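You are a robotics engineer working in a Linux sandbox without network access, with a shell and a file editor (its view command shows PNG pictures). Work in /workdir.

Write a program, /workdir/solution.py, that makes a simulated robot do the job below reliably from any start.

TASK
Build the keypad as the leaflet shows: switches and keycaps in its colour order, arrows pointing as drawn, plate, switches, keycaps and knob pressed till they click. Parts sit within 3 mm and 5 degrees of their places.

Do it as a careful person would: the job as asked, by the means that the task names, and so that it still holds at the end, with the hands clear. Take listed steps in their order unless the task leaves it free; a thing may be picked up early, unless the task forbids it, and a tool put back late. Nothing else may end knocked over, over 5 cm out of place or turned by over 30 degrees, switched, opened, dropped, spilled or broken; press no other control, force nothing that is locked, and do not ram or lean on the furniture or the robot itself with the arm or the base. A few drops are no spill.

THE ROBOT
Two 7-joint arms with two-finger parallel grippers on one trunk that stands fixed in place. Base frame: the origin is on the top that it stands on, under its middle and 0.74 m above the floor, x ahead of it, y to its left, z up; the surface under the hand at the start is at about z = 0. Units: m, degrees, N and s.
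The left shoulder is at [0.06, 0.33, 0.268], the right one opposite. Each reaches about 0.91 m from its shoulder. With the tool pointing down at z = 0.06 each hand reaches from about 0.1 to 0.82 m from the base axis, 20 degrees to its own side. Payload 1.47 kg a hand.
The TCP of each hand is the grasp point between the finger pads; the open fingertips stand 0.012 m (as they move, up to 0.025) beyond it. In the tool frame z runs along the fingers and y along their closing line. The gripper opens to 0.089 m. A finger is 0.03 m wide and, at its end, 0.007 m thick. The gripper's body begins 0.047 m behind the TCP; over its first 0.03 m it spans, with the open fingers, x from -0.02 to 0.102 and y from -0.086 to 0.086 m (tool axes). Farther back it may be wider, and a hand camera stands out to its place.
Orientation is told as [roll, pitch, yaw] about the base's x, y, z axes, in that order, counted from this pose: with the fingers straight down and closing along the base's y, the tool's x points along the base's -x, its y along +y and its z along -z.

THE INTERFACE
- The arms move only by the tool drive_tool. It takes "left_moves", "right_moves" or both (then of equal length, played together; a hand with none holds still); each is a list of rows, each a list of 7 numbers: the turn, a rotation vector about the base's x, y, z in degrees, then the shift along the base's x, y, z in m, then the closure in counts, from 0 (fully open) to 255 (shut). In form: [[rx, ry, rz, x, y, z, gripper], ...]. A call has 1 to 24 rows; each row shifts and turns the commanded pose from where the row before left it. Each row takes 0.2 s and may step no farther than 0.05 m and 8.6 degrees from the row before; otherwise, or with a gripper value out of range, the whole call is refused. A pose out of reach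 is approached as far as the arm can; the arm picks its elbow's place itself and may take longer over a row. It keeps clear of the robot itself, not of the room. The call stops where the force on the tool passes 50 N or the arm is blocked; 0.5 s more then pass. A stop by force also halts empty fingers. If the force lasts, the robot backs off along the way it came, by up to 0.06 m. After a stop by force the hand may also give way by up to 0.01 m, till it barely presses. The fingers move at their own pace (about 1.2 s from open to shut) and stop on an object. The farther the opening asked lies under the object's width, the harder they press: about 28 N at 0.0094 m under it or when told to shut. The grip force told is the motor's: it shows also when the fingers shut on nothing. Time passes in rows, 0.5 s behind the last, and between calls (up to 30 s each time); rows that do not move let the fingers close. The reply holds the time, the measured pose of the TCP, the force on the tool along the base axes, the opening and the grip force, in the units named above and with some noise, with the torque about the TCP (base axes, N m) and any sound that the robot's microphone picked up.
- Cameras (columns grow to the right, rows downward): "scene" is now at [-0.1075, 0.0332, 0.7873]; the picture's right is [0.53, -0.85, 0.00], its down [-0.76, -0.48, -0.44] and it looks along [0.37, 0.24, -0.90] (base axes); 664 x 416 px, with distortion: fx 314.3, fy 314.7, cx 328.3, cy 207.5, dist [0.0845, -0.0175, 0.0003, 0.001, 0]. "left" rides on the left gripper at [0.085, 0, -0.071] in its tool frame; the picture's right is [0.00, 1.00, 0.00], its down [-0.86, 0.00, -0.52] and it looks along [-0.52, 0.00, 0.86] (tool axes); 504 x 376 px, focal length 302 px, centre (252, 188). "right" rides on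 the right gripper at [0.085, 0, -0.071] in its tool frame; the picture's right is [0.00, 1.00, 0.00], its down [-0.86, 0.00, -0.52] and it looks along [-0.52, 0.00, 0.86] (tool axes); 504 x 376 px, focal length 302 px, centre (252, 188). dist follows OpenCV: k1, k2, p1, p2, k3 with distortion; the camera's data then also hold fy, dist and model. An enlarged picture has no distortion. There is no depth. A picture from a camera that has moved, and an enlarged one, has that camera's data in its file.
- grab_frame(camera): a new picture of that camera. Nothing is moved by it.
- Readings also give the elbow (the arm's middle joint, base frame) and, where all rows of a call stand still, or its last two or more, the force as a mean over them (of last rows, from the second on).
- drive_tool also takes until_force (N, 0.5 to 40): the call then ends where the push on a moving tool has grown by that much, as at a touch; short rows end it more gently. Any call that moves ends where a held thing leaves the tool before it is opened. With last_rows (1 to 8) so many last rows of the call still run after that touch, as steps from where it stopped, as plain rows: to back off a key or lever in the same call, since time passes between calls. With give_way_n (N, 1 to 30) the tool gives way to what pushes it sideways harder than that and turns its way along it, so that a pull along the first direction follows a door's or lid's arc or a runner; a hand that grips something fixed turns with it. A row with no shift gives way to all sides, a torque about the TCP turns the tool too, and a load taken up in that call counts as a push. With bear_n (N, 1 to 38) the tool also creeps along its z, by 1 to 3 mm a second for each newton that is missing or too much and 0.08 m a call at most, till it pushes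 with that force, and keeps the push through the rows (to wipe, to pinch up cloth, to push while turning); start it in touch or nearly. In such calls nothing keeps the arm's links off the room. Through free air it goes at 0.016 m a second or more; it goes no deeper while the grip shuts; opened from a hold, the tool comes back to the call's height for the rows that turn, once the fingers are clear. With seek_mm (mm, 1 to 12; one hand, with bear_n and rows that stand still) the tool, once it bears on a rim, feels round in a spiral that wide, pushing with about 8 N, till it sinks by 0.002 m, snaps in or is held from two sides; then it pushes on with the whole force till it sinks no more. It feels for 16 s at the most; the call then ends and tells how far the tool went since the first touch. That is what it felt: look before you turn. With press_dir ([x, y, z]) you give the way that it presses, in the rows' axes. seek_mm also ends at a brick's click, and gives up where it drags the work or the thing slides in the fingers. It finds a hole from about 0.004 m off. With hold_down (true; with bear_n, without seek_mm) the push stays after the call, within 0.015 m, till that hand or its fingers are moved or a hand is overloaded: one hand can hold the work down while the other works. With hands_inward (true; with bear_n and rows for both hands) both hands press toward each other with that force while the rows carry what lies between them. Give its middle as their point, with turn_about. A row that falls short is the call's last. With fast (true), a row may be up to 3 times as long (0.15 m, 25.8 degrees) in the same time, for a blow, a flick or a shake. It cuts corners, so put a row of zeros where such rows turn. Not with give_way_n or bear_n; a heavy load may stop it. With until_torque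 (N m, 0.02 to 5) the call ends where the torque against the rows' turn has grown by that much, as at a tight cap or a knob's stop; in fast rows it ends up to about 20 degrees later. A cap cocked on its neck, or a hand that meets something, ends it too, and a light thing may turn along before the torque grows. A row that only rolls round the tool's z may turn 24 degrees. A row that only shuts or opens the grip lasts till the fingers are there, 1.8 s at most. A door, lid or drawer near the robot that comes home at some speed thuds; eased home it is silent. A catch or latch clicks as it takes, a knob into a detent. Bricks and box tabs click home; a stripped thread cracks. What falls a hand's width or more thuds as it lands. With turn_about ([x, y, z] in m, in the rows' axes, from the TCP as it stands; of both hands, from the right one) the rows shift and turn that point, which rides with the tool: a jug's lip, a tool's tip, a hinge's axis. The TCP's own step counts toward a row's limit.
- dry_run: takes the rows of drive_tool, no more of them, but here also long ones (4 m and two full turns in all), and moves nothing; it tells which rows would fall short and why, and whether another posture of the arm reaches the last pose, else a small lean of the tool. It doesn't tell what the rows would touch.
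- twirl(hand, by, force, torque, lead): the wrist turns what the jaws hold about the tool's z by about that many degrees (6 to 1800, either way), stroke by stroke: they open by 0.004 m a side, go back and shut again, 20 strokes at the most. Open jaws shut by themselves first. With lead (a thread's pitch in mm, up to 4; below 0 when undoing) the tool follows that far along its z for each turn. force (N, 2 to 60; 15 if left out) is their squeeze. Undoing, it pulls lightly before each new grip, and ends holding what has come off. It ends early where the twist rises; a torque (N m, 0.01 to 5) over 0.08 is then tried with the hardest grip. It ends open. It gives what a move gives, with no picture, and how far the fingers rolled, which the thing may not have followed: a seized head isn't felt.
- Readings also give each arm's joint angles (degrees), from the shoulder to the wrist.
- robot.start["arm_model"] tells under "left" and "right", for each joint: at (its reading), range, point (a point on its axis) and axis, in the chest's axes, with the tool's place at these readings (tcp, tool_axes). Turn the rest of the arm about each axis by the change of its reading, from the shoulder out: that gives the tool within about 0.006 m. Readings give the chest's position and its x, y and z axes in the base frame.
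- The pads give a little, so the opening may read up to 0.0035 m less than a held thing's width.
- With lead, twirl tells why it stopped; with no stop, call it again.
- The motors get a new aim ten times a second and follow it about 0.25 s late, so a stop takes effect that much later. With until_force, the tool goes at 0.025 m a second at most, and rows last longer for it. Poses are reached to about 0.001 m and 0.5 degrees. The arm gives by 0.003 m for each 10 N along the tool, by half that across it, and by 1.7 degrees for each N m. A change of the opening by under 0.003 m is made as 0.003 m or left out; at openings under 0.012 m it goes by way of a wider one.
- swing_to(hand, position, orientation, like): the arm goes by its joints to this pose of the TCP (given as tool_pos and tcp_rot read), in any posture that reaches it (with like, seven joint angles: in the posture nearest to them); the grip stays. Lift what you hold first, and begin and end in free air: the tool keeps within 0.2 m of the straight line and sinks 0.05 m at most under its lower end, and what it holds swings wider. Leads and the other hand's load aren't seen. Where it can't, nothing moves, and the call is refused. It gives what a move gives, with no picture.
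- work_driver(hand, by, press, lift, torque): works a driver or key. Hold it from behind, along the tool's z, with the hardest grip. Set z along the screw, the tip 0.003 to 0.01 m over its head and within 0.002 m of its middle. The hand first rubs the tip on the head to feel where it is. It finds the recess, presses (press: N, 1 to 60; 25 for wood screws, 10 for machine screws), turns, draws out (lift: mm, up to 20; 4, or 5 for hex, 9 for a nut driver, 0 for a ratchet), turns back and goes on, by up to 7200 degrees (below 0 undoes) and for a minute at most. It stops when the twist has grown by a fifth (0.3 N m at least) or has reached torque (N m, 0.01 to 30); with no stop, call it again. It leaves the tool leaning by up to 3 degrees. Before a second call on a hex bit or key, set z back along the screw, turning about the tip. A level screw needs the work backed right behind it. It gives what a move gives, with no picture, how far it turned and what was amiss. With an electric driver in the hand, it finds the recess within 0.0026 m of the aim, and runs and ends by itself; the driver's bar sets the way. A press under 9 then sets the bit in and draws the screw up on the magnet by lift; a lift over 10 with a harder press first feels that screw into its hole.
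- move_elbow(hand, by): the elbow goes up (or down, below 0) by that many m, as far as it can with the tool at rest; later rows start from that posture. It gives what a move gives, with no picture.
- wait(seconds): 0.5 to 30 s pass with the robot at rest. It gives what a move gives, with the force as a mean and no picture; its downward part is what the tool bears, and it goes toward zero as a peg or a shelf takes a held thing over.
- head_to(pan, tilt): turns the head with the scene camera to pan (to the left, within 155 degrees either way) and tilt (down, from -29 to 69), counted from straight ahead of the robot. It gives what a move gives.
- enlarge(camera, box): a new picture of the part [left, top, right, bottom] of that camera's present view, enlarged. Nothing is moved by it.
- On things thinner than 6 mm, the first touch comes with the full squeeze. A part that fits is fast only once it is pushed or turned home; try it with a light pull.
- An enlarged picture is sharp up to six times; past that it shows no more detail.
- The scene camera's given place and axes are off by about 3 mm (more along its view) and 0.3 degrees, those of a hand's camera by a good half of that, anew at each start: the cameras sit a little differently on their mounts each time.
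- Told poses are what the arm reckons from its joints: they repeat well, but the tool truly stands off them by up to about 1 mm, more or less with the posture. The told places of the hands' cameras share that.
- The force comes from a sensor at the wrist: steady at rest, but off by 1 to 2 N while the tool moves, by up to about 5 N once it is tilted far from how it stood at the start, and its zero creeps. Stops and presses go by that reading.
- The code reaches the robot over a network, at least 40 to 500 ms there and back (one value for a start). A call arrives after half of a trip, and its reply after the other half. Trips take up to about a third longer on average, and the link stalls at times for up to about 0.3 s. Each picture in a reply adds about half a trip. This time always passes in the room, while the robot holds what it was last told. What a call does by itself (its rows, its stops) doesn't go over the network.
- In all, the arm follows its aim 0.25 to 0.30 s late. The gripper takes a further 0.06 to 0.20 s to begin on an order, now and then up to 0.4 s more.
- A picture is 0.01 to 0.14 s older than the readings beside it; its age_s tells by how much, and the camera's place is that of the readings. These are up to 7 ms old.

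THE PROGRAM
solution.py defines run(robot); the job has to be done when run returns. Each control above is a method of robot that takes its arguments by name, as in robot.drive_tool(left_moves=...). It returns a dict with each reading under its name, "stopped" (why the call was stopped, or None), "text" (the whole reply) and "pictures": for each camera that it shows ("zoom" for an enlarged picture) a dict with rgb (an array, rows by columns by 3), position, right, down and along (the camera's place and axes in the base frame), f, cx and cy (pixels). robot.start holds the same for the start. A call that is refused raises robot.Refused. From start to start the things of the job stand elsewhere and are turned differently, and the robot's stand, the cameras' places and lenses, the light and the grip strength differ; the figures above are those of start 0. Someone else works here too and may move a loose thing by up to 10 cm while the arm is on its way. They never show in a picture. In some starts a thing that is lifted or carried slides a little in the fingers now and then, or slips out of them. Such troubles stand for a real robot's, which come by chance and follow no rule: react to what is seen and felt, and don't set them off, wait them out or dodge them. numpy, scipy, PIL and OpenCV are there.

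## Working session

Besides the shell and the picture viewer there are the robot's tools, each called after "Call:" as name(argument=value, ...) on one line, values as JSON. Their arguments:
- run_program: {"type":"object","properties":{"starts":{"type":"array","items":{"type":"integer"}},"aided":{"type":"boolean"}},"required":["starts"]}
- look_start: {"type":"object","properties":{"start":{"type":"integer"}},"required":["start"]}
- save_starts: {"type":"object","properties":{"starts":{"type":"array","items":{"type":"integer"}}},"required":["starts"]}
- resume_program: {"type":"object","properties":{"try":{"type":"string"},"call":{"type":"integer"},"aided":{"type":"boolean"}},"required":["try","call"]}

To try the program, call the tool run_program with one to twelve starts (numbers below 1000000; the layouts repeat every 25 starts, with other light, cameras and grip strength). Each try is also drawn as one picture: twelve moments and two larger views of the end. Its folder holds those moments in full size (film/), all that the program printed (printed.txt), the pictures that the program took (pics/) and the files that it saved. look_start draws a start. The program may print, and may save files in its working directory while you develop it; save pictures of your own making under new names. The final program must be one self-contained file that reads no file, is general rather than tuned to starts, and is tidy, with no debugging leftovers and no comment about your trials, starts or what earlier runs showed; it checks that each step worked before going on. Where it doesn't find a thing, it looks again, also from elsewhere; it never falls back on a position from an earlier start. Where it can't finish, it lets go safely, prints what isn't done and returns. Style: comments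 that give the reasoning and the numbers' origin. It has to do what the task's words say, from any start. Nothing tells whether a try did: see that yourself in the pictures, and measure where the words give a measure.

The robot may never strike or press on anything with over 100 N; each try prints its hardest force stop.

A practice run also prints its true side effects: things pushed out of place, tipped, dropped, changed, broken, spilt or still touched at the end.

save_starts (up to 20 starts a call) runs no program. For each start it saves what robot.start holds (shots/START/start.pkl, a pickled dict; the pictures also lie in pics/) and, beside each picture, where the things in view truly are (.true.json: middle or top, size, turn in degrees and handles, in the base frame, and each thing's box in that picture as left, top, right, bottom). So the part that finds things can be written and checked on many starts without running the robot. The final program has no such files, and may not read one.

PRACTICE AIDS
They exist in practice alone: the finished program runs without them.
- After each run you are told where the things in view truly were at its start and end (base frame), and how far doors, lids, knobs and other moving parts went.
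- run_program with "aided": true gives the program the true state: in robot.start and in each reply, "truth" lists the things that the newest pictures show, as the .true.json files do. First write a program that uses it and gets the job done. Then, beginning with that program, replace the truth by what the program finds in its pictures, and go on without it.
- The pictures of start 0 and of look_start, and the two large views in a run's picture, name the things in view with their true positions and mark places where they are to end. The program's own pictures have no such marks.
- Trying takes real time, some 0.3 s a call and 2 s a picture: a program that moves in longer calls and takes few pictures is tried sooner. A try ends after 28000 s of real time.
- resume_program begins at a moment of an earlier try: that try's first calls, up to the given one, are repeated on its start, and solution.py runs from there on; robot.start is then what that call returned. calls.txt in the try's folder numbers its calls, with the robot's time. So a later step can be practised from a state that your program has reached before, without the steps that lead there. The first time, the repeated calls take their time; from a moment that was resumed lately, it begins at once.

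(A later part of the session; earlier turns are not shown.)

```bash
cd /workdir && cat src/g_room.py; sed -n 1,330p src/h_job.py
```

```text
# ---------------------------------------------------------------------------
# Room for the hand: a map of heights, and the ways to take hold of a part
# ---------------------------------------------------------------------------

HOLDER_TOP = 6 * MM
PLATE_TOP = 21 * MM
TIP_POINTS = 48  # so many of the hand's points come first, and lie on the fingertips


def stamp(heights, shape, T):
    """Raise the map to the top of each of the shape's solids."""
    for solid in shape.solids:
        solid, cover = solid.moved(T), np.zeros(heights.shape, np.uint8)
        cv2.fillConvexPoly(cover, cv2.convexHull(np.int32(np.stack(cell_of(solid.corners)[::-1], 1))), 1)
        cells, up = np.nonzero(cover), solid.normals[:, 2] > 0.8
        tops = (solid.offsets[up] - GRID[cells] @ solid.normals[up, :2].T) / solid.normals[up, 2]
        heights[cells] = np.maximum(heights[cells], tops.min(1, initial=solid.corners[:, 2].max()))


def fixed_heights(overview, parts, base):
    """Heights of the holders, on which parts may lie, and of all that is no part of the kit."""
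    near, on_table = np.zeros((2, *GRID.shape[:2]), np.float32)
    for part in parts:
        stamp(near, part.shape, part.T)
        if not part.small:
            underside = apply(part.T, part_points(part))
            on_table[cell_of(underside[underside[:, 2] < 4 * MM])] = 1
    near, on_table = (cv2.dilate(mask, disc(0.009)) > 0 for mask in (near, on_table))
    grey = overview.best("grey") > 0.5
    # What is broad and isn't the table top or a part on it is a holder. Anything else, like the tray, is at most 3 cm high.
    covered = ~overview.bare & overview.seen
    holders = np.float32(HOLDER_TOP * patches(covered & ~on_table, 0.04))
    heights = holders.copy()
    heights[patches(covered & ~grey & ~near, 0.014)] = 0.03
    # The arm's flange, the margin that the robot keeps from it, the arm's column, and the foot of the camera mast.
    for centre, radius, top in ((base, 0.063, 0.009), (base, 0.059, 0.02), (base, 0.048, 0.2), ((0, 0), 0.055, 0.2)):
        heights[np.linalg.norm(GRID - centre, axis=-1) < radius] = top
    return holders, np.maximum(heights, overview.leaflets).astype(np.float32)


def hand_points(closed, opened):
    """Points on the hand in the tool frame, with the fingers anywhere between two openings."""
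    tip, points = tip_reach(closed) / MM, []
    for back in (0, 7, 14, 21, 28, 35, 45, 55):
        outer = opened / MM / 2 + np.interp(back, (0, 20, 35, 55), (8, 11, 20, 42))
        across = np.linspace(closed / MM / 2, outer, 4) if back == 0 else (outer,) if back < 30 else (outer, outer - 12, 0)
        points += [(x, side * y, tip - back) for x in np.linspace(-15, 15, 6) for y in across for side in (1, -1)]
    points += [(x, y, z) for x in (60, 85, 106) for y in (-26, 0, 26) for z in (-44, -110)]
    return np.vstack([np.array(points) * MM] + [ring(100, z, sides=12) for z in (-70, -140, -220, -300)])


def part_points(part):
    """Points on the underside of a part."""
    x, y = (np.linspace(-size / 2, size / 2, round(size / 0.008) + 1) for size in part.size[:2])
    return np.stack(np.meshgrid(x, y, [0.0]), -1).reshape(-1, 3)


class Obstacles:
    """The fixed things and some parts, with three margins: wide, narrow, and one at which the fingers may graze them."""

    def __init__(self, fixed, parts):
        self.heights = fixed.copy()
        for part in parts:
            stamp(self.heights, part.shape, part.T)
        self.limits = dict(wide=cv2.dilate(self.heights, disc(4.5 * MM)) + MM,
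                           narrow=cv2.dilate(self.heights, disc(1.5 * MM)) + MM, grazing=self.heights - MM)

    def clear(self, poses, points, margin="wide"):
        """For each pose: whether all points stay above everything."""
        placed = points @ np.swapaxes(poses[..., :3, :3], -1, -2) + poses[..., None, :3, 3]
        return np.all(placed[..., 2] > self.limits[margin][cell_of(placed)], -1)


# width: between the gripped faces. seat: height of its underside in the built keypad. entry: the height at which it
# first meets the keypad on its way down. fine: (x, height) of the fingertips with which it can be built in; the
# fingers are 30 wide and the keys 19 apart, so they stand off toward the end of the row that is still empty.
# faces: (x, width, length, lower and upper end) of where it can be held for merely moving it. All in mm.
Kind = namedtuple("Kind", "width seat entry fine faces")
KINDS = {
    "case": Kind(50, 0, 0, (), [(x, 50, 28, 1.2, 15) for x in (0, -25, 25, -48, 48)]),
    "board": Kind(9, 11.7, 15, ((32, 5),), ((40, 9, 0, 3.5, 10), (40, 6, 0, 10, 19))),
    "plate": Kind(50, 16, 32, [(x, z) for z in (-1.5, 1.3) for x in (0, -20, 20)], [(x, 50, 28, 0, 5) for x in (0, -25, 25)]),
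    "switch": Kind(14.5, 16, 21, ((5, 6.3), (5, 7.3)), ((0, 14.5, 13, 1.2, 11.6),)),
    "cap": Kind(18.2, 27.6, 31.2, ((6.5, 1.3), (6.5, 4)), ((0, 18.2, 15, 0, 11.2),)),
    "knob": Kind(20, 23, 32, ((0, 3), (0, 7.3), (7, 3), (7, 7.3)), ((0, 20, 0, 0, 15),)),
}
LEANS = (-29, 45)  # with the fingertips on the table: beyond these the camera or the wrist comes down on things

# tool: its pose in the part's frame. askew: how far the closing fingers will turn the part. width and opening in m.
Grasp = namedtuple("Grasp", "tool askew width opening fine cost")


def seat_of(part):
    return pose((part.x * MM, 0, KINDS[part.kind].seat * MM))


def assembly(parts):
    """The shape of the case with these parts in it. The plate covers the board and most of the case."""
    covered = any(part.kind == "plate" for part in parts)
    shape = Shape().add(case_shape(), np.eye(4), 0.2 if covered else 1)
    for part in parts:
        shape.add(part.shape, seat_of(part), {"board": 0 if covered else 0.5, "plate": 1}.get(part.kind, 0.5))
    return shape


def gripping(x, height, yaw, width):
    """The pose in a part's frame of the upright tool with its fingertips at that x and height (mm)."""
    return tool_pose(x * MM, 0, height * MM + tip_reach(width * MM), yaw)


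def opening_for(part, width, askew=0):
    """Leaves 4 mm on each side of a small part and 5.5 mm on a long one, whose ends are known less well."""
    return round(width * (math.cos(math.radians(askew)) + abs(math.sin(math.radians(askew)))) + (8 if part.small else 11)) * MM


def fine_grasps(part):
    """Upright grasps that close across the row, with the camera at either end."""
    kind = KINDS[part.kind]
    return [Grasp(gripping(x, height, yaw, kind.width), 0, kind.width * MM, opening_for(part, kind.width), True, 0.7 * rank)
            for rank, (x, height) in enumerate(kind.fine) for yaw in (0, 180)]


def rough_grasps(part, T):
    """All grasps that hold the part at T well enough to carry it and to set it down more upright."""
    grasps = []
    for x, width, length, low, high in KINDS[part.kind].faces:
        middle = np.array([x, 0, (low + high) / 2])
        face = np.stack(np.meshgrid(np.linspace(-0.5, 0.5, 5) * length, [0], np.linspace(-0.45, 0.45, 10) * (high - low)), -1).reshape(-1, 3)
        askews = (0, -15, 15, -28, 28, -41, 41) if part.small and length else (0,)
        for yaw in range(0, 360, 15 if not length else 90 if part.small else 180):
            up = T[2, :3] @ turn((0, 0, yaw))
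            if abs(up[1]) > 0.55:
                continue
            for slant in (0, -10, 10, -19, 19, -27, 27, 36, 45):
                lean = wrap(math.degrees(math.atan2(up[0], up[2])) + slant)
                if abs(lean) > 30 and not part.small:
                    continue
                axes = tool_pose(0, 0, 0, 0, lean)[:3, :3]
                # Set down, the part is still tilted by what the hand can't make up.
                rest = np.clip(lean, *LEANS)
                resting = tool_pose(0, 0, 0, 0, rest)[:3, :3] @ axes.T
                foot = (face @ resting.T)[:, 2].min() - 1.2
                for offset, depth in product((0, -3, 3, -6, 6, -10, 10, -14, 14), np.arange(-6, 9, 1.2)):
                    tips = axes @ (offset, 0, depth)
                    corners = tips + np.outer((-15, 15), axes[:, 0])
                    # The pads are 28 wide and end 1.5 mm before the tips. The board's wider parts begin below each face.
                    local = (face - tips) @ axes
                    share = np.mean((np.abs(local[:, 0]) < 14) & (local[:, 2] < -1.5))
                    if share < 0.22 or (part.kind == "board" and corners[:, 2].min() < (low - high) / 2 + 0.6):
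                        continue
                    fall = max(0, foot - (corners @ resting.T)[:, 2].min())
                    cost = 6 + 1 / share + abs(slant) / 15 + abs(offset) / 15 + abs(x) / 30 * bool(length)
                    cost += abs(lean - rest) / 4 + fall / 2
                    tool = pose(middle * MM, turn((0, 0, yaw))) @ pose(tips * MM, axes) @ pose((0, 0, -tip_reach(width * MM)))
                    grasps += [Grasp(tool, askew, width * MM, opening_for(part, width, askew), False, cost + abs(askew) / 9)
                               for askew in askews]
    if part.small:
        # However it lies, an upright pinch across its middle at least gets it to a free place.
        width, middle = 1.2 * part.size[0], apply(T, part.middle)
        for yaw, x, depth in product(range(0, 360, 30), (0, -9, 9), (4, 1.5, -1)):
            tool = inverse(T) @ tool_pose(*middle, yaw) @ pose((x * MM, 0, depth * MM - tip_reach(width)))
            grasps.append(Grasp(tool, 0, width, width + 0.012, False, 50 + abs(x) / 9 - depth / 2))
    return grasps


def stances(part, T, grasp):
    """The poses that the part at T may be said to have in the grasp: turned by its symmetry, or by the closing fingers."""
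    if grasp.fine:
        return [T @ flat(0, 0, 0, yaw) for yaw in range(0, 360, part.symmetry)]
    middle = apply(T, part.middle)
    return [flat(*middle, grasp.askew) @ pose(-middle) @ T]


# ---------------------------------------------------------------------------
# The job
# ---------------------------------------------------------------------------

# Where the camera looks straight down from 0.4 m (x, y, yaw of the tool). The first three cover the work place.
LOOKOUTS = ((0.31, 0.37, -90), (0.31, 0.28, 90), (0.30, 0.03, 90))
MORE_LOOKOUTS = ((0.18, 0.10, 120), (0.25, -0.10, 0), (0.24, 0.50, -110), (0.40, 0.45, 180))
HOVER = 0.045  # clears every loose part, and what slips out of the fingers doesn't fall far
BACK = pose((0, 0, -HOVER))
ATTEMPTS = 24  # for each part; a part that fell needs up to five to be upright in the hand again


class Setback(Exception):
    """A step didn't work out; the job goes on from what is then seen."""


class Builder:
    """Builds the keypad with the left hand. The case stands for the keypad, and its shape grows with each step."""

    def __init__(self, robot):
        self.hand = Hand(robot, "left")
        self.parts = kit()
        self.keypad = self.parts[0]
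        self.built = []
        self.oriented = False
        self.shaken = False  # something went wrong with the plate since the board was last seen in its place
        self.waywardness = 0  # after many attempts at one part, grasps from changing sides are favoured
        self.vain_searches = 0  # in a row
        self.doubts = []  # a part for each check that only half succeeded
        self.held = None  # (part, grasp, the part's pose in the tool frame)
        self.hold = 0.0  # the opening at which it is held
        self.holders = np.zeros(GRID.shape[:2], np.float32)
        self.fixed = self.holders + 0.03
        self.gains = None

    # -- moving ---------------------------------------------------------------

    def lying(self):
        """The things that lie on the table, as far as they have been found."""
        held = self.held and self.held[0]
        return [part for part in self.parts if part.T is not None and part is not held and part not in self.built]

    def obstacles(self, *ignored):
        return Obstacles(self.fixed, [part for part in self.lying() if part not in ignored])

    def route(self, goal, then=(), lifts=(0, 0.05, 0.14)):
        """Poses that lead clear of everything to goal, from where the arm can go on to the poses in then."""
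        hand, start, obstacles = self.hand, self.hand.aim, self.obstacles()
        points = hand_points(hand.opening, max(hand.opening, 0.03))
        if self.held:
            points = np.vstack([points, apply(self.held[2], part_points(self.held[0]))])
        asked = 0
        for lift, radius in product(lifts, (None, 0.3, 0.23)):
            level = max(start[2, 3], goal[2, 3]) + lift
            ends = [raised(T, level - T[2, 3]) for T in (start, goal)] if lift else [start, goal]
            # At a middling radius the upright hand turns freely, clear of both its own base and the leaflet.
            vias = [flat(*hand.base, z, bearing) @ tool_pose(radius, 0, 0, twist)
                    for _, bearing, z, twist in hand.polar(np.array(ends))] if radius else []
            stops = [start, ends[0], *vias, ends[1], goal]
            poses = [T for A, B in zip(stops, stops[1:]) if A is not B for T in hand.arc(A, B)]
            between = np.array(poses[1:-1]).reshape(-1, 4, 4)
            if obstacles.clear(between, points).all() and hand.reaches(between[1:]).all():
                if hand.can_follow(poses + list(then)):
                    return poses
                asked += 1
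                if asked == 3:
                    break
        return None

    def follow(self, poses, **options):
        if not self.hand.move(*poses, **options):
            raise Setback("the arm was stopped on its way")

    def go(self, goals, then=lambda goal: ()):
        """Go to the first of the goals that can be reached, on a low way if there is one."""
        for lifts, choice in zip(((0, 0.05), (0.14,)), tee(goals)):
            for goal in choice:
                poses = self.route(goal, then(goal), lifts)
                if poses:
                    self.follow(poses, step=0.04)
                    return goal
        raise Setback("the arm finds no way")

    def straighten_arm(self):
        """Reset the arm's posture in free air if it has drifted far."""
        hand = self.hand
        if abs(hand.joints[2]) > 45 and not self.held:
            _, bearing, _, twist = hand.polar(hand.aim)
            self.go([flat(*hand.base, 0.17, bearing) @ tool_pose(0.25, 0, 0, np.clip(twist, 60, 300))])
            hand.upright_elbow()

    def viewpoints(self, point, distance, yaws, leans=(0,)):
        """Free tool poses from which the camera looks at the point."""
        poses = np.array([tool_pose(0, 0, 0, yaw, lean) for lean in leans for yaw in yaws])
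        cameras = poses @ self.hand.mount
        poses[:, :3, 3] = point - distance * cameras[:, :3, 2] - cameras[:, :3, 3]
        return poses[self.hand.reaches(poses) & self.obstacles().clear(poses, hand_points(0, FULL_OPENING))]

    # -- looking --------------------------------------------------------------

    def past_load(self, view, margin=1.5 * MM):
        """Note in a view what the held part hides."""
        if self.held:
            view.blockers += [(solid.moved(self.hand.T @ self.held[2]), margin) for solid in self.held[0].shape.solids]
        return view

    def survey(self, wanted):
        """Look over the table from above; if one of the wanted parts is still missing, look closer and from more places."""
        hand, before = self.hand, self.keypad.T
        sought = [part for part in self.parts if part not in self.built]
        stands, views = [], []
        # A search that has failed is repeated from slightly different places.
        aside = 0.025 * turn((0, 0, 130 * self.vain_searches))[0] * bool(self.vain_searches)
        for lookouts in (LOOKOUTS, MORE_LOOKOUTS):
            for x, y, yaw in lookouts:
                poses = self.viewpoints(aside + (x, y, 0), 0.4, (yaw,), (31,))
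                if not any(map(self.route, poses)):
                    continue
                stands.append(self.go(poses))
                if self.gains is None and hand.opening > 0.088:
                    hand.calibrate()
                views.append(hand.picture())
            if not views:
                raise Setback("the hand gets to no place to look from")
            overview = Overview(views)
            if self.gains is None:
                self.gains = overview.gains
            self.holders, self.fixed = fixed_heights(overview, self.lying(), hand.base)
            leads = self.identify(sought, overview, stands)
            self.holders, self.fixed = fixed_heights(overview, self.lying(), hand.base)
            for part in wanted:
                self.follow_up(part, leads.get(part, []))
            if all(part.T is not None for part in wanted):
                break
        self.vain_searches = self.vain_searches + 1 if any(part.T is None for part in wanted) else 0
        # Only the plate's holes tell the keypad's ends apart from above.
        if len(self.built) < 2 and (before is None or self.keypad.T is None or not is_near(before, self.keypad.T, 8, 8)):
            self.oriented = False

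    def likely_places(self, part, overview):
        """Level poses of the part's middle where the overview shows something like it; none if it is where it was."""
        ground = self.holders.copy()
        if part is not self.keypad and self.keypad.T is not None:
            # A part that fell may lie on the keypad, and then shows at another place in each view.
            stamp(ground, case_shape(), self.keypad.T)
            ground[ground > 0.01] = PLATE_TOP if len(self.built) > 1 else CASE_TOP * MM
        scores = overview.patches_like(part, ground + 7 * MM) if part.small else overview.edges_like(part)
        places = [raised(T, ground[cell_of(T[:3, 3])] + part.middle[2]) for T in overview.candidates(part, scores, 5)]
        if part.T is None:
            return places
        still_there = any(part.lies_at(T, 0.008) and (part.small or abs(wrap(yaw_of(T) - yaw_of(part.T), 180)) < 8) for T in places)
        return [] if still_there else [part.place()] + places

    def identify(self, parts, overview, stands):
        """Enlarge each part's likely places from where they are seen best. Returns all fits with their qualities."""
        pending, fits = {part: self.likely_places(part, overview) for part in parts}, {}
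        while pending := {part: places for part, places in pending.items() if places}:
            jobs = []
            for part, places in pending.items():
                outline = apply(places[0], rect(*(part.size[:2] / MM + 12), 0))
                sight = [view.colours(outline[None])[1].sum() - np.linalg.norm((view.eye - places[0][:3, 3])[:2])
                         for view in overview.views]
                jobs.append((np.argmax(sight), part, places.pop(0), outline))
            for index, part, place, outline in sorted(jobs, key=lambda job: -job[0]):
                if part.small and any(other.small and other is not part and not pending.get(other) and other.lies_at(place, 0.007)
                                      for other in self.lying()):
                    continue
                if not is_near(self.hand.aim, stands[index], 20, 5):
                    self.go([stands[index]])
                view = self.hand.look(outline, 1.1)
                T, quality = self.examine(part, view, place, part.T if part.T is not None and part.lies_at(place, MM) else None)
                best = all(quality > other for other, _ in fits.setdefault(part, []))
                fits[part].append((quality, T))
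                # A middling fit may be a stripe or a shadow of that colour, so the other places get their turn.
                if best and self.accept(part, view, T, quality, 3 * MM) and quality > 0.76:
                    pending[part] = []
        return fits

    def follow_up(self, part, fits):
        """While a part is missing, look closely and from several sides at the poor fits that came nearest to it."""
        for quality, T in sorted(fits, key=lambda entry: -entry[0])[:2]:
            for side in (0, 120, 240):
                poses = self.viewpoints(apply(T, part.middle), 0.2, np.add(side, (0, 30, -30)), (15, -10, 35))
                if part.T is not None or quality < 0.35 or not any(map(self.route, poses)):
                    continue
                self.go(poses)
                view = self.hand.look(apply(T, part.shape.corners()), 2.2 if part.small else 1.3)
                self.accept(part, view, *self.examine(part, view, part.place(T), T), 1.7 * MM)

    def examine(self, part, view, place, last):
        """The pose and the quality of the part's best fit with its middle near place; last is a hint."""
        if not part.small:
            return recognise_long(view, part, place, last)
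        screens = [] if self.keypad.T is None else [solid.moved(self.keypad.T) for solid in self.keypad.shape.solids]
        silhouette = Silhouette(view, part, self.gains, place[:3, 3], screens)
        view.blockers += [(solid, -0.2 * MM) for solid in screens]
        return recognise_small(view, silhouette, last)

    def accept(self, part, view, T, quality, doubt):
        """Check a fit, and rest it on what it lies on if its height is off by no more than doubt."""
        # It takes less to believe that a thing is still where it was.
        if quality < (0.52 if part.T is not None and is_near(T, part.T, 3, 3) else 0.62 if part.small else 0.68):
            return False
        grounds = (0, HOLDER_TOP, PLATE_TOP)
        if tilt_of(T) < (4 if part.small else 2) and T[2, 2] > 0:
            T = part.place(T) @ pose(-part.middle)
        elif part.small and not self.on_something(part, T):
            # The picture tells the distance of a tumbled part poorly, but here it can only lie on the table.
            grounds, doubt = (0,), 8 * MM
        lowest = min(T[2, 3], apply(T, part.shape.corners())[:, 2].min())
        if lowest < -max(doubt, 6 * MM):
            return False
        error = min((ground - lowest for ground in grounds), key=abs)
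        part.T = slid(view, part, T, (0, 0, 1), error) if abs(error) < doubt else T
        return True

    def on_something(self, part, T):
        """Whether a small part at T may rest on a holder or a long part rather than on the table."""
        heights = Obstacles(self.fixed, [other for other in self.lying() if not other.small]).limits["wide"]
        return heights[cell_of(apply(T, part.shape.corners()))].max() > 2 * MM

    def refine(self, part):
        """Look closely at a part from where the hand is; False if it isn't about where it was."""
        view = self.past_load(self.hand.look(apply(part.T, part.shape.corners()), 2 if part.small else 1.15))
        if part is not self.keypad or tilt_of(part.T) > 0.1:
            return self.accept(part, view, *self.examine(part, view, part.place(), part.T), 1.7 * MM)
        # The keypad stands level. Its row fits nearly as well one key further on, so that is tried as well.
        guesses = shifted(part.T, 2.5 * MM) + [part.T @ pose((x * MM, 0, 0)) for x in (-19, -6, 6, 19)]
        # Past the plate in the hand too little of it is seen to tell its yaw anew.
        yaw = 0.1 if self.held and self.held[0].kind == "plate" else 8
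        return self.accept(part, view, *search(view, part.shape, guesses, (8, 8, 0.3, 0.1, 0.1, yaw), part.T), 1.7 * MM)

    def relocate(self, part):
        if not self.refine(part):
            part.lose()
            raise Setback(f"the {part.name} has moved")

    def look_in_hand(self):
        """Measure how the held part sits between the fingers; False if it can't be made out."""
        part, grasp, inside = self.held
        view = self.hand.look(apply(self.hand.T @ inside, part.shape.corners()), 1.5 if part.small else 1.1)
        tool, nominal = self.hand.T, inverse(grasp.tool)
        guesses = [tool @ pose((x * MM, 0, z * MM)) @ inside for x, z in ((0, 0), (-2, 0), (2, 0), (0, 2), (0, -2), (0, 4), (0, 6))]
        # The pads set the yaw of a small square part more exactly than the picture does.
        yaw = 0.05 if part.kind in ("switch", "cap") and abs(self.hand.opening - grasp.width) < 1.5 * MM else 4
        expected = tool @ inside @ flat(0, 0, 0, -yaw_of(grasp.tool @ inside) if yaw < 1 and grasp.fine else 0)
        T, quality = search(view, part.shape, guesses, (3, 3, 2, 3, 3, yaw), expected)
        if quality < 0.55:
            return False
        # The picture tells the direction to the part well, but its distance only to 0.7 mm. That is weighed against
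        # where it was gripped: to 0.45 mm across the pads and, since parts slide downward, to 1.2 mm along them.
        sight = apply(T, part.middle) - view.eye
        sight /= np.linalg.norm(sight)
        spread = np.array([0.45, 1, 1.2])
        offset = (apply(inverse(tool) @ T, part.middle) - apply(nominal, part.middle)) / spread
        along = sight @ tool[:3, :3] / spread
        T = pose(-sight * np.clip(offset @ along / (along @ along + 0.7 ** -2), -2.5 * MM, 2.5 * MM)) @ T
        self.held = part, grasp, inverse(tool) @ T
        return True

    # -- taking and putting down ----------------------------------------------

    def seat(self, part, keypad=None):
        return (self.keypad.T if keypad is None else keypad) @ seat_of(part)

    def remaining(self):
        return [part for part in self.parts[1:] if part not in self.built]

    def usable(self, part, keypad, obstacles=None):
        """The fine grasps with which the hand can put the part into a keypad at that pose."""
        obstacles = obstacles or self.obstacles(part, self.keypad)
        goals = [(grasp, self.seat(part, keypad) @ grasp.tool) for grasp in fine_grasps(part)]
        return [grasp for grasp, goal in goals if self.hand.reaches(goal) and self.hand.polar(goal)[0] > 0.195
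                and obstacles.clear(goal, hand_points(grasp.width, grasp.opening))]

    def grasps(self, part, T, grasps, obstacles):
        """Of the grasps, those that have room with the part at T, best first, each with the part's pose in it."""
        hand, groups, found = self.hand, {}, []
        for grasp in grasps:
            groups.setdefault((grasp.width, grasp.opening, grasp.askew, grasp.fine), []).append(grasp)
        for key, group in groups.items():
            pairs = list(product(group, stances(part, T, group[0])))
            goals, points = np.array([U @ grasp.tool for grasp, U in pairs]), hand_points(*key[:2])
            free = np.flatnonzero(hand.reaches(goals) & (goals[:, 2, 2] < -0.69))
            for some in (points[:TIP_POINTS], points):
                free = free[obstacles.clear(goals[free], some, "narrow" if group[0].fine else "grazing")]
            goals = goals[free]
            radius, _, _, twist = hand.polar(goals @ WRIST).T
            costs = 2.5 * ~obstacles.clear(goals, points) + 12 * ~obstacles.clear(goals, points, "narrow")
            costs += np.clip(0.21 - radius, 0, 1) * 150 + np.clip(np.abs(twist - 180) - 130, 0, 90) / 15
            # Of grasps that are equally good, the one that the hand is nearest to.
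            costs += np.abs(twist - hand.polar(hand.aim @ WRIST)[3]) / 200 + np.linalg.norm(goals[:, :2, 3] - hand.aim[:2, 3], axis=1) * 20
            costs += self.waywardness * np.cos(np.radians(twist) + self.waywardness)
            found += [(cost + pairs[i][0].cost, *pairs[i]) for cost, i in zip(costs, free)]
        # One grasp for each attitude of the hand is enough: if the arm can't do it, it can't do the others.
        best = {}
        for _, grasp, U in sorted(found, key=lambda entry: entry[0]):
            best.setdefault(tuple(np.rint(1000 * (U @ grasp.tool)[:3, :2].ravel())), (grasp, U))
        return list(best.values())

    def choose(self, part, fine, *ignored):
        """The best grasp that the arm can get to, with the part's pose in it and the way there; None if there is none."""
        obstacles = self.obstacles(part, *ignored)
        for grasps in (lambda: fine, lambda: rough_grasps(part, part.T)):
            for grasp, T in self.grasps(part, part.T, grasps(), obstacles)[:10]:
                poses = self.route(T @ grasp.tool @ BACK, [T @ grasp.tool])
                if poses:
                    return grasp, T, poses
        return None

    def reach_for(self, part, fine):
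        """Hover over the part with open fingers, after a close look; returns the grasp and the part's pose in it."""
        hand = self.hand
        for looks in range(3):
            choice = self.choose(part, fine)
            if choice:
                grasp, T, poses = choice
                arrived = looks > 1 or (looks and is_near(hand.aim, poses[-1], 12, 10))
                hand.set_opening(grasp.opening)
                self.follow(poses, step=0.04)
                if arrived:
                    return grasp, T
                hand.grip(grasp.opening)
            elif looks:
                return None, None
            else:
                poses = self.viewpoints(part.T[:3, 3], 0.2, range(0, 360, 30), (0, -20, 25))[:12]
                if not any(map(self.route, poses)):
```

```bash
cd /workdir && sed -n 330,800p src/h_job.py
```

```text
                if not any(map(self.route, poses)):
                    return None, None
                self.go(poses)
            if not self.refine(part):
                # It may only be hidden from this side.
                T = part.T
                part.lose()
                self.follow_up(part, [(1, T)])
                if part.T is None:
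                    raise Setback(f"the {part.name} has moved")
            for other in self.neighbours(part, 0.025):
                if other.small and not looks:
                    self.refine(other)

    def neighbours(self, part, distance):
        """The things that lie beside a part, within that distance of it, nearest first."""
        outline = apply(part.T, part_points(part))[:, None, :2]
        gaps = {other: np.linalg.norm(outline - apply(other.T, part_points(other))[:, :2], axis=-1).min()
                for other in self.lying() if other is not part and (other.small or part.T[2, 3] < other.T[2, 3] + 0.015)}
        return sorted((other for other in gaps if gaps[other] < distance), key=gaps.get)

    def take(self, part, fine=()):
        """Pick the part up, with one of the fine grasps if possible; False if the fingers have no room."""
        hand = self.hand
        grasp, T = self.reach_for(part, fine)
        if grasp is None:
            return False
        goal = T @ grasp.tool
        if hand.lower(goal, 4):
            short = hand.T[2, 3] - goal[2, 3]
            if short > 1.5 * MM:
                self.note_touch()
                raise Setback(f"a finger met something beside the {part.name}")
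            hand.rise(0.7 * MM)
        hand.grip(0)
        error = abs(hand.opening - grasp.width)
        # A small part may have turned between the fingers; only the stem of a switch is narrower than 6 mm.
        if hand.opening < 6 * MM if part.small else error > 3.5 * MM:
            hand.grip(grasp.opening)
            raise Setback(f"the fingers missed the {part.name}")
        self.held, self.hold = (part, grasp, inverse(hand.T) @ T), hand.opening
        if error > 2 * MM:
            self.distrust_grasp()
        self.follow([goal @ BACK])
        self.check_hold()
        return True

    def note_touch(self):
        """Something unseen stands under the fingers or their load: keep off that spot from now on."""
        points = hand_points(self.hand.opening, self.hand.opening)[:TIP_POINTS]
        if self.held:
            points = np.vstack([points, apply(self.held[2], part_points(self.held[0]))])
        points = apply(self.hand.T, points)
        np.maximum.at(self.fixed, cell_of(points), points[:, 2].min())

    def distrust_grasp(self):
        """From now on the held part is only good for being put down and taken anew."""
        part, grasp, inside = self.held
        self.held = part, grasp._replace(fine=False), inside

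    def check_hold(self):
        if self.hand.opening < self.hold - 2 * MM:
            self.distrust_grasp()
            raise Setback(f"the {self.held[0].name} slips in the fingers")

    def let_go(self):
        part, grasp, inside = self.held
        part.T, self.held = self.hand.T @ inside, None
        self.hand.grip(self.hand.opening + 6 * MM)

    def free_places(self, part, yaw):
        """Level poses for the part on the bare table, those with much room and a short way there first."""
        taken = (self.obstacles(part).heights > 0) | (np.abs(GRID - WORK_PLACE) > (0.2, 0.25)).any(-1)
        room = ndimage.distance_transform_edt(~taken) * CELL
        spots = GRID[::6, ::6][room[::6, ::6] > part.size[1] / 2 + 0.008]
        radius = np.linalg.norm(spots - self.hand.base, axis=1)
        # While the keypad's place isn't known, the part goes back to where it came from.
        start = part.T if self.keypad.T is None else self.hand.T
        cost = np.linalg.norm(spots - start[:2, 3], axis=1) + 3 * np.clip(0.25 - radius, 0, 1)
        cost -= 6 * np.minimum(room[cell_of(spots)], 0.04 + part.size[0] / 4)
        outline = part_points(part)
        for spot in spots[np.argsort(cost)]:
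            for change in sorted(range(-180, 180, 15), key=abs):
                T = flat(*spot, 0, yaw + change)
                if room[cell_of(apply(T, outline))].min() > 0.008:
                    yield T

    def setting_down(self):
        """Tool poses that set the held part down where it can be taken for building or, if it is the case, built on."""
        hand = self.hand
        part, _, inside = self.held
        obstacles, points = self.obstacles(), hand_points(hand.opening, hand.opening + 6 * MM)
        # The tool leans so that the part is as upright as can be, and is lowered till the part or a finger touches.
        tool = tool_pose(0, 0, 0, 0, np.clip(math.degrees(math.atan2(inside[0, 2], -inside[2, 2])), *LEANS))
        lowest = min(apply(tool @ inside, part.shape.corners())[:, 2].min(), apply(tool, points[:TIP_POINTS])[:, 2].min())
        upright = (tool @ inside)[2, 2] > 0.7
        yaw = yaw_of(tool @ inside) if upright else 0
        tool = flat(0, 0, 0, -yaw) @ pose((*-apply(tool @ inside, part.middle)[:2], -lowest)) @ tool
        if not upright:
            # It has to be taken again and turned further, with a hand that leans the other way.
            lying, wanted = tool @ inside, rough_grasps(part, tool @ inside)
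            least = min((grasp.cost for grasp in wanted), default=0)
            wanted = [grasp for grasp in wanted if grasp.cost < least + 6]
        else:
            usable = part is not self.keypad and self.keypad.T is not None and self.usable(part, self.keypad.T)
            lying, wanted = np.eye(4), usable or fine_grasps(part)
        offered = []
        for choosy in (True, False):
            for T in self.free_places(part, yaw + yaw_of(hand.T @ pose(rotation=DOWN))):
                if any(is_near(T, other, 30, 100) for other in offered):
                    continue
                if hand.reaches(T @ tool) and obstacles.clear(raised(T @ tool, 5 * MM), points):
                    if not choosy or (self.workable(T) if part is self.keypad else self.grasps(part, T @ lying, wanted, obstacles)):
                        offered.append(T)
                        yield T @ tool

    def put_aside(self):
        """Set the held part down on the table, feeling the way: something may have been put there meanwhile."""
        hand, part = self.hand, self.held[0]
        self.check_hold()
        self.look_in_hand()
        for last_try in (False, True):
            hover = self.go((raised(T, HOVER) for T in islice(self.setting_down(), 12)), lambda T: [raised(T, -HOVER)])
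            self.check_hold()
            hand.lower(raised(hover, -HOVER - 3 * MM), 3)
            self.check_hold()
            # If the touch comes early at two places, the part just hangs lower than it seemed to.
            if hand.T[2, 3] < hover[2, 3] - HOVER + 6 * MM or last_try:
                break
            self.note_touch()
            self.follow([hover])
        self.let_go()
        if part.T[2, 2] > 0.7:
            part.T = flat(*apply(part.T, part.middle)[:2], 0, yaw_of(part.T))
        hand.move(hand.aim @ BACK)

    def shift(self, part):
        """Move a part to a better place; if a neighbour leaves the fingers no room, move that first."""
        if self.take(part):
            return self.put_aside()
        near = self.neighbours(part, 0.04)
        blocker = next((other for count, other in enumerate(near, 1) if self.choose(part, (), *near[:count])), None)
        if blocker and self.take(blocker):
            return self.put_aside()
        try:
            self.nudge(part)
        finally:
            # Even if nothing was pushed, a new survey is worth while: what seemed to be in the way may be gone.
            part.lose()

    def nudge(self, part):
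        """Push a part that can't be gripped, like a plate that leans on the case, 3 cm toward the open table."""
        hand, obstacles = self.hand, self.obstacles(part)
        corners, points, pushes = apply(part.T, part.shape.corners()), hand_points(0, 0), []
        room = np.sqrt(CELL * ndimage.distance_transform_edt(obstacles.heights < corners[:, 2].min() + 2 * MM))
        for angle, aside, yaw in product(range(0, 360, 30 if part.small else 90), (0, -0.15, 0.15), (90, 270, 0, 180)):
            frame = flat(0, 0, 0, yaw_of(part.T) + angle)
            x, y, z = apply(inverse(frame), corners).T
            back = x < x.min() + 3 * MM
            # The shut fingertips, 30 by 16 mm, come down 4 mm behind the part, about level with the middle of that side.
            start = frame @ tool_pose(x.min() - (0.012 if yaw % 180 else 0.019), y[back].mean() + aside * np.ptp(y),
                                      max(z[back].mean() - MM, 1.5 * MM) + tip_reach(0), yaw)
            way = 0.034 * frame[:3, 0]
            stroke = np.array([pose(share * way) @ start for share in (0, 0.5, 1)])
            if hand.reaches(stroke).all() and obstacles.clear(stroke, points, "narrow").all():
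                merit = room[cell_of(corners + way)].mean() - np.linalg.norm(WORK_PLACE - (part.T[:3, 3] + way)[:2])
                pushes.append((merit + 0.02 * obstacles.clear(stroke, points).all(), stroke))
        hand.grip(0)
        for _, stroke in sorted(pushes, key=lambda push: -push[0])[:12]:
            poses = self.route(raised(stroke[0], HOVER), stroke)
            if poses:
                self.follow(poses, step=0.04)
                if not hand.lower(stroke[0], 3):
                    hand.lower(stroke[-1], 6)
                return self.follow([hand.T @ BACK])
        raise Setback(f"the fingers can't get at the {part.name}")

    # -- building -------------------------------------------------------------

    def workable(self, T):
        """Whether the remaining parts can be built into a keypad at that pose."""
        obstacles = self.obstacles(self.keypad, *self.remaining()[:1])
        return tilt_of(T) < 2 and all(self.usable(part, T, obstacles) for part in self.remaining())

    def orient(self):
        """Turn the keypad's frame so that the orange label is on its -y side, as in the leaflet."""
        keypad, shares = self.keypad, {}
        label = np.stack(np.meshgrid(np.linspace(-50, -24, 14), [-25.2], np.linspace(4, 9, 3)), -1)[0] * MM
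        for half_turn in (0, 180):
            T = keypad.T @ flat(0, 0, 0, half_turn)
            poses = self.viewpoints(T[:3, 3], 0.21, yaw_of(T) + np.array([90, 65, 115, 45, 135]), (0, 12))
            if any(map(self.route, poses)):
                self.go(poses)
                self.relocate(keypad)
                points = apply(keypad.T @ flat(0, 0, 0, half_turn), label)
                rgb, _ = self.hand.look(points.reshape(-1, 3), 2).colours(points)
                shares[half_turn] = np.mean(likeness(rgb * self.gains / (rgb * self.gains).mean(-1, keepdims=True), "label"))
        if not shares:
            raise Setback("the case's label can't be seen")
        half_turn = max((0, 180), key=lambda angle: shares.get(angle, 0.35))
        keypad.T = keypad.T @ flat(0, 0, 0, half_turn)
        self.oriented = True

    def insert(self):
        """Lower the held part into its seat; if it meets the rim, work it in."""
        hand, keypad = self.hand, self.keypad
        part, grasp, _ = self.held
        kind, snaps = KINDS[part.kind], hand.snaps
        lead = (kind.entry - kind.seat) * MM

        def seated():
            # Parts that have to be pressed stop 1 to 1.6 mm over their seats.
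            self.check_hold()
            return hand.snaps > snaps or hand.T[2, 3] - goal[2, 3] < min(2.4 * MM, 0.6 * lead)

        for _ in range(2):
            hover = self.go([raised(self.seat(part) @ grasp.tool, HOVER)], lambda T: [raised(T, -HOVER)])
            self.check_hold()
            if not self.refine(keypad):
                # The load can hide nearly all of the keypad, so it gets a second look from the side.
                self.go([pose(side * keypad.T[:3, 1]) @ hover for side in (0.055, -0.055)])
                self.relocate(keypad)
                self.go([raised(self.seat(part) @ grasp.tool, HOVER)])
            if not self.ready(part):
                raise Setback("the keypad has moved")
            sits_well = self.sits_well()
            self.follow([raised(self.seat(part) @ inverse(self.held[2]), lead + 7 * MM)])
            self.check_hold()
            # A dark part can be misjudged against the dark holes, so it gets a second look against another background.
            if not sits_well and not self.sits_well():
                self.distrust_grasp()
                raise Setback(f"the {part.name} has slid in the fingers")
            self.line_up()
            goal = self.seat(part) @ inverse(self.held[2])
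            self.follow([raised(goal, lead + 3.5 * MM)])
            hand.move(raised(goal, -3 * MM), step=1.5 * MM, until_force=4)
            if not seated():
                hand.wiggle(1.5 if part.small else 0.4)
            for _ in range(2):
                if seated() or not hand.seek():
                    break
            # Once it has entered, the part draws the light keypad along with it.
            keypad.T = pose((*(hand.T - goal)[:2, 3], 0)) @ keypad.T
            if seated():
                return self.let_go()
            self.follow([raised(hand.aim, 0.02)], step=0.004)
        self.distrust_grasp()
        raise Setback(f"the {part.name} doesn't go into its seat")

    def sits_well(self):
        """Whether the held part is seen near enough to its proper place in the fingers; if so, that measure is kept."""
        part, grasp, _ = held = self.held
        limits = (3, 5) if part.small else (7, 8)
        if self.look_in_hand() and is_near(grasp.tool @ self.held[2], np.eye(4), *limits, part.kind == "knob"):
            return True
        self.held = held
        return False

    def line_up(self):
        """Measure the keypad right below the held part. Both are seen by the same camera, whose own errors then cancel."""
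        keypad, part = self.keypad, self.held[0]
        view = self.hand.look(apply(self.seat(part), rect(56, 56, 5) if part.small else rect(135, 55, 0)), 1.1)
        firm = (1.5, 1.5, 0.02, 0.02, 0.02, 0.5)
        T, quality = search(self.past_load(view, 0.7 * MM), keypad.shape, shifted(keypad.T, 2 * MM), firm, keypad.T)
        if quality > 0.6:
            keypad.T = T

    def nearest_grip(self, part):
        """Of the tool poses that put the part in, the one for which the hand has to turn least."""
        goals = [self.seat(part) @ grasp.tool for grasp in self.usable(part, self.keypad.T)]
        if not goals:
            raise Setback("the keypad has moved")
        return min(goals, key=lambda goal: round(np.linalg.norm(rotation_between(self.hand.aim, goal))))

    def press(self, part):
        """Push the part with the shut fingertips, a few newtons more at a time, till it clicks."""
        hand = self.hand
        yaw = yaw_of(inverse(self.seat(part)) @ self.nearest_grip(part) @ pose(rotation=DOWN))
        home = self.seat(part) @ gripping(KINDS[part.kind].fine[0][0], part.size[2] / MM, yaw, 0)
        # The fingers shut above the part and, on the plate, above the encoder's shaft (33 mm).
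        above = raised(home, 0.008 if part.small else 0.015)
        if np.linalg.norm(hand.aim[:2, 3] - home[:2, 3]) > 0.025 or not is_near(hand.aim, home, 150, 10):
            self.go([raised(home, HOVER)])
        self.follow([raised(hand.aim, above[2, 3] - hand.aim[2, 3])])
        hand.grip(0)
        self.follow([above])
        snaps, rest = hand.snaps, hand.force
        hand.move(raised(home, -2 * MM), step=1.5 * MM, until_force=4)
        for _ in range(24):
            push = hand.force - rest
            if hand.snaps > snaps or push[2] > 44:
                break
            # The arm gives 0.3 mm a newton, and pushes sideways as it bends: steer that away.
            row = np.r_[0, 0, 0, np.clip(0.12 * push[:2], -0.8, 0.8) * MM, -0.3 * min(5, 46 - push[2]) * MM]
            if not hand.drive([row, np.zeros(6), np.zeros(6)], loaded=True):
                break
        hand.move(raised(home, 2 * MM), step=0.004, loaded=True)

    def inspect(self, part):
        """Look at the keypad from above with the fingers open, and tell whether the part lies in its place."""
        hand, keypad = self.hand, self.keypad
        others = [other for other in self.built if other is not part]
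        hand.set_opening(0.06)
        self.go([raised(self.nearest_grip(part), 0.05)])
        hand.grip(0.06)
        self.relocate(keypad)
        seat = self.seat(part)
        view = hand.look(apply(seat, part.shape.corners()), 1.7 if part.small else 1.15)
        if part.small:
            # An empty hole has much the same outline as a switch.
            silhouette = Silhouette(view, part, self.gains, apply(seat, part.middle))
            if part not in self.built and silhouette.shares(silhouette.painted(seat))[0] < 0.2:
                return False
            view.blockers += [(solid.moved(keypad.T), -0.2 * MM) for solid in assembly(others).solids]
        # Held to the seat's height, a part that stands on the rim fits only well beside its place.
        T, quality = search(view, part.shape, shifted(seat, MM), (3, 3, 0.05, 0.1, 0.1, 3), seat)
        return quality > 0.55 and is_near(T, seat, 2.2, 4, part.kind == "knob")

    def in_seat(self, part):
        """Whether the part, as last seen, lies in its place or needs only a push to get there."""
        limits = (1.9, 2) if part.kind == "board" else (3, 6)
        return any(is_near(part.T @ flat(0, 0, 0, yaw), self.seat(part), *limits, part.kind == "knob")
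                   for yaw in range(0, 360, part.symmetry))

    def add(self, part):
        """From now on the part belongs to the keypad."""
        self.built.append(part)
        self.shaken = False
        self.keypad.shape, self.keypad.symmetry = assembly(self.built), 360

    def check_board(self):
        """Nothing holds the board before the plate is on, so a plate that fell or didn't go in may have knocked it out."""
        board, self.shaken = self.built[0], False
        if not self.inspect(board):
            board.lose(self.seat(board))
            self.built, self.keypad.shape = [], case_shape()
            raise Setback("the board has left its place")

    def ready(self, part):
        """Whether the part is in the hand in such a way that it can go straight into the keypad as that now stands."""
        held, grasp, _ = self.held
        return (held is part and grasp.fine and self.oriented and not self.shaken and self.workable(self.keypad.T)
                and any(np.allclose(grasp.tool, other.tool) for other in self.usable(part, self.keypad.T)))

    def fetch(self, part):
        """Do the next thing toward having the part in the hand or in its seat; True if it is."""
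        keypad = self.keypad
        if not self.held:
            if not self.workable(keypad.T):
                return self.shift(keypad)
            if not self.oriented:
                self.orient()
            if self.in_seat(part):
                return True
            if self.shaken:
                if part in self.neighbours(keypad, 0.006):
                    return self.shift(part)
                self.check_board()
            if not self.take(part, self.usable(part, keypad.T)):
                return self.shift(part)
        return self.ready(part) or self.put_aside()

    def attempt(self, part):
        """Do what is next needed to get the part in; returns True once it is."""
        hand, keypad = self.hand, self.keypad
        self.straighten_arm()
        missing = [thing for thing in (keypad, part) if thing.T is None and thing not in self.built]
        if missing:
            if self.held:
                self.put_aside()
            self.survey(missing)
            # A long part that has fallen on the case hides it.
            if keypad.T is None and part.T is not None and part not in self.built and part.T[2, 3] > 0.011 and self.built:
                if np.linalg.norm(part.T[:2, 3] - keypad.lost) < 0.06:
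                    return self.shift(part)
            for thing in missing:
                if thing.T is None:
                    raise Setback(f"the {thing.name} is nowhere to be seen")
        if part not in self.built:
            if not self.fetch(part):
                return False
            snaps = hand.snaps
            try:
                if self.held:
                    self.insert()
                if part.kind != "board" and hand.snaps == snaps:
                    self.press(part)
            finally:
                if hand.snaps > snaps and not self.held:
                    self.add(part)
        seen = self.inspect(part)
        if part in self.built:
            if not seen:
                self.doubt(part, "clicked, but isn't seen in its place")
        elif seen:
            if part.kind != "board":
                self.doubt(part, "is seen in its place, but no click was heard")
            self.add(part)
        else:
            part.lose(self.seat(part))
            raise Setback(f"the {part.name} isn't in its place")
        return True

    def doubt(self, part, remark):
        """A step whose check only half succeeds is repeated twice; then the job goes on, and says so."""
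        self.doubts.append(part)
        if self.doubts.count(part) < 3:
            raise Setback(f"the {part.name} {remark}")
        print(f"Not certain: the {part.name} {remark}.")

    def back_off(self):
        """Get clear after a setback, and feel whether the fingers still hold something."""
        hand = self.hand
        if hand.T[2, 3] < 0.09:
            hand.move(hand.aim @ pose((0, 0, -min(HOVER, 0.1 - hand.T[2, 3]))))
        if self.held:
            hand.grip(0)
            self.hold = hand.opening
            if hand.opening < 2 * MM:
                self.held[0].lose(hand.T)
                self.held = None

    def empty_hand(self):
        """Put down whatever is still held: in a free place if there is a way, else straight down."""
        try:
            if self.held:
                self.put_aside()
        except Setback:
            if self.held:
                self.hand.lower(raised(self.hand.aim, -self.hand.aim[2, 3]), 3)
                self.let_go()

    def build(self):
        """Work through the leaflet's steps; returns what stopped the job, or None."""
        for part in self.remaining():
            trouble = f"the {part.name} can't be got into the hand the right way"
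            for count in range(ATTEMPTS):
                self.waywardness = 2 * max(0, count - 5) * (count % 3 == 0)
                # The board may have to be put back before the plate can go on.
                due = part if part in self.built else self.remaining()[0]
                try:
                    if self.attempt(due) and due is part:
                        break
                except Setback as setback:
                    trouble, self.shaken = str(setback), due.kind == "plate" and len(self.built) == 1
                    self.back_off()
                if self.vain_searches == 4:
                    return trouble
            else:
                return trouble
        return None


def run(robot):
    # The left hand reaches everything, so the right one is put out of its way, turning with its arm.
    right = Hand(robot, "right")
    right.rise(0.04)
    right.move(*right.arc(right.aim, tool_pose(0.3, -0.5, 0.34, right.polar(right.T)[3] - 35)), step=0.04)
    builder = Builder(robot)
    builder.hand.rise(0.03)
    trouble = builder.build()
    builder.empty_hand()
    builder.hand.move(builder.hand.aim @ pose((0, 0, -0.08)))
    if trouble:
        print(f"Stopped because {trouble}. Not built in:", ", ".join(part.name for part in builder.remaining()))
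```

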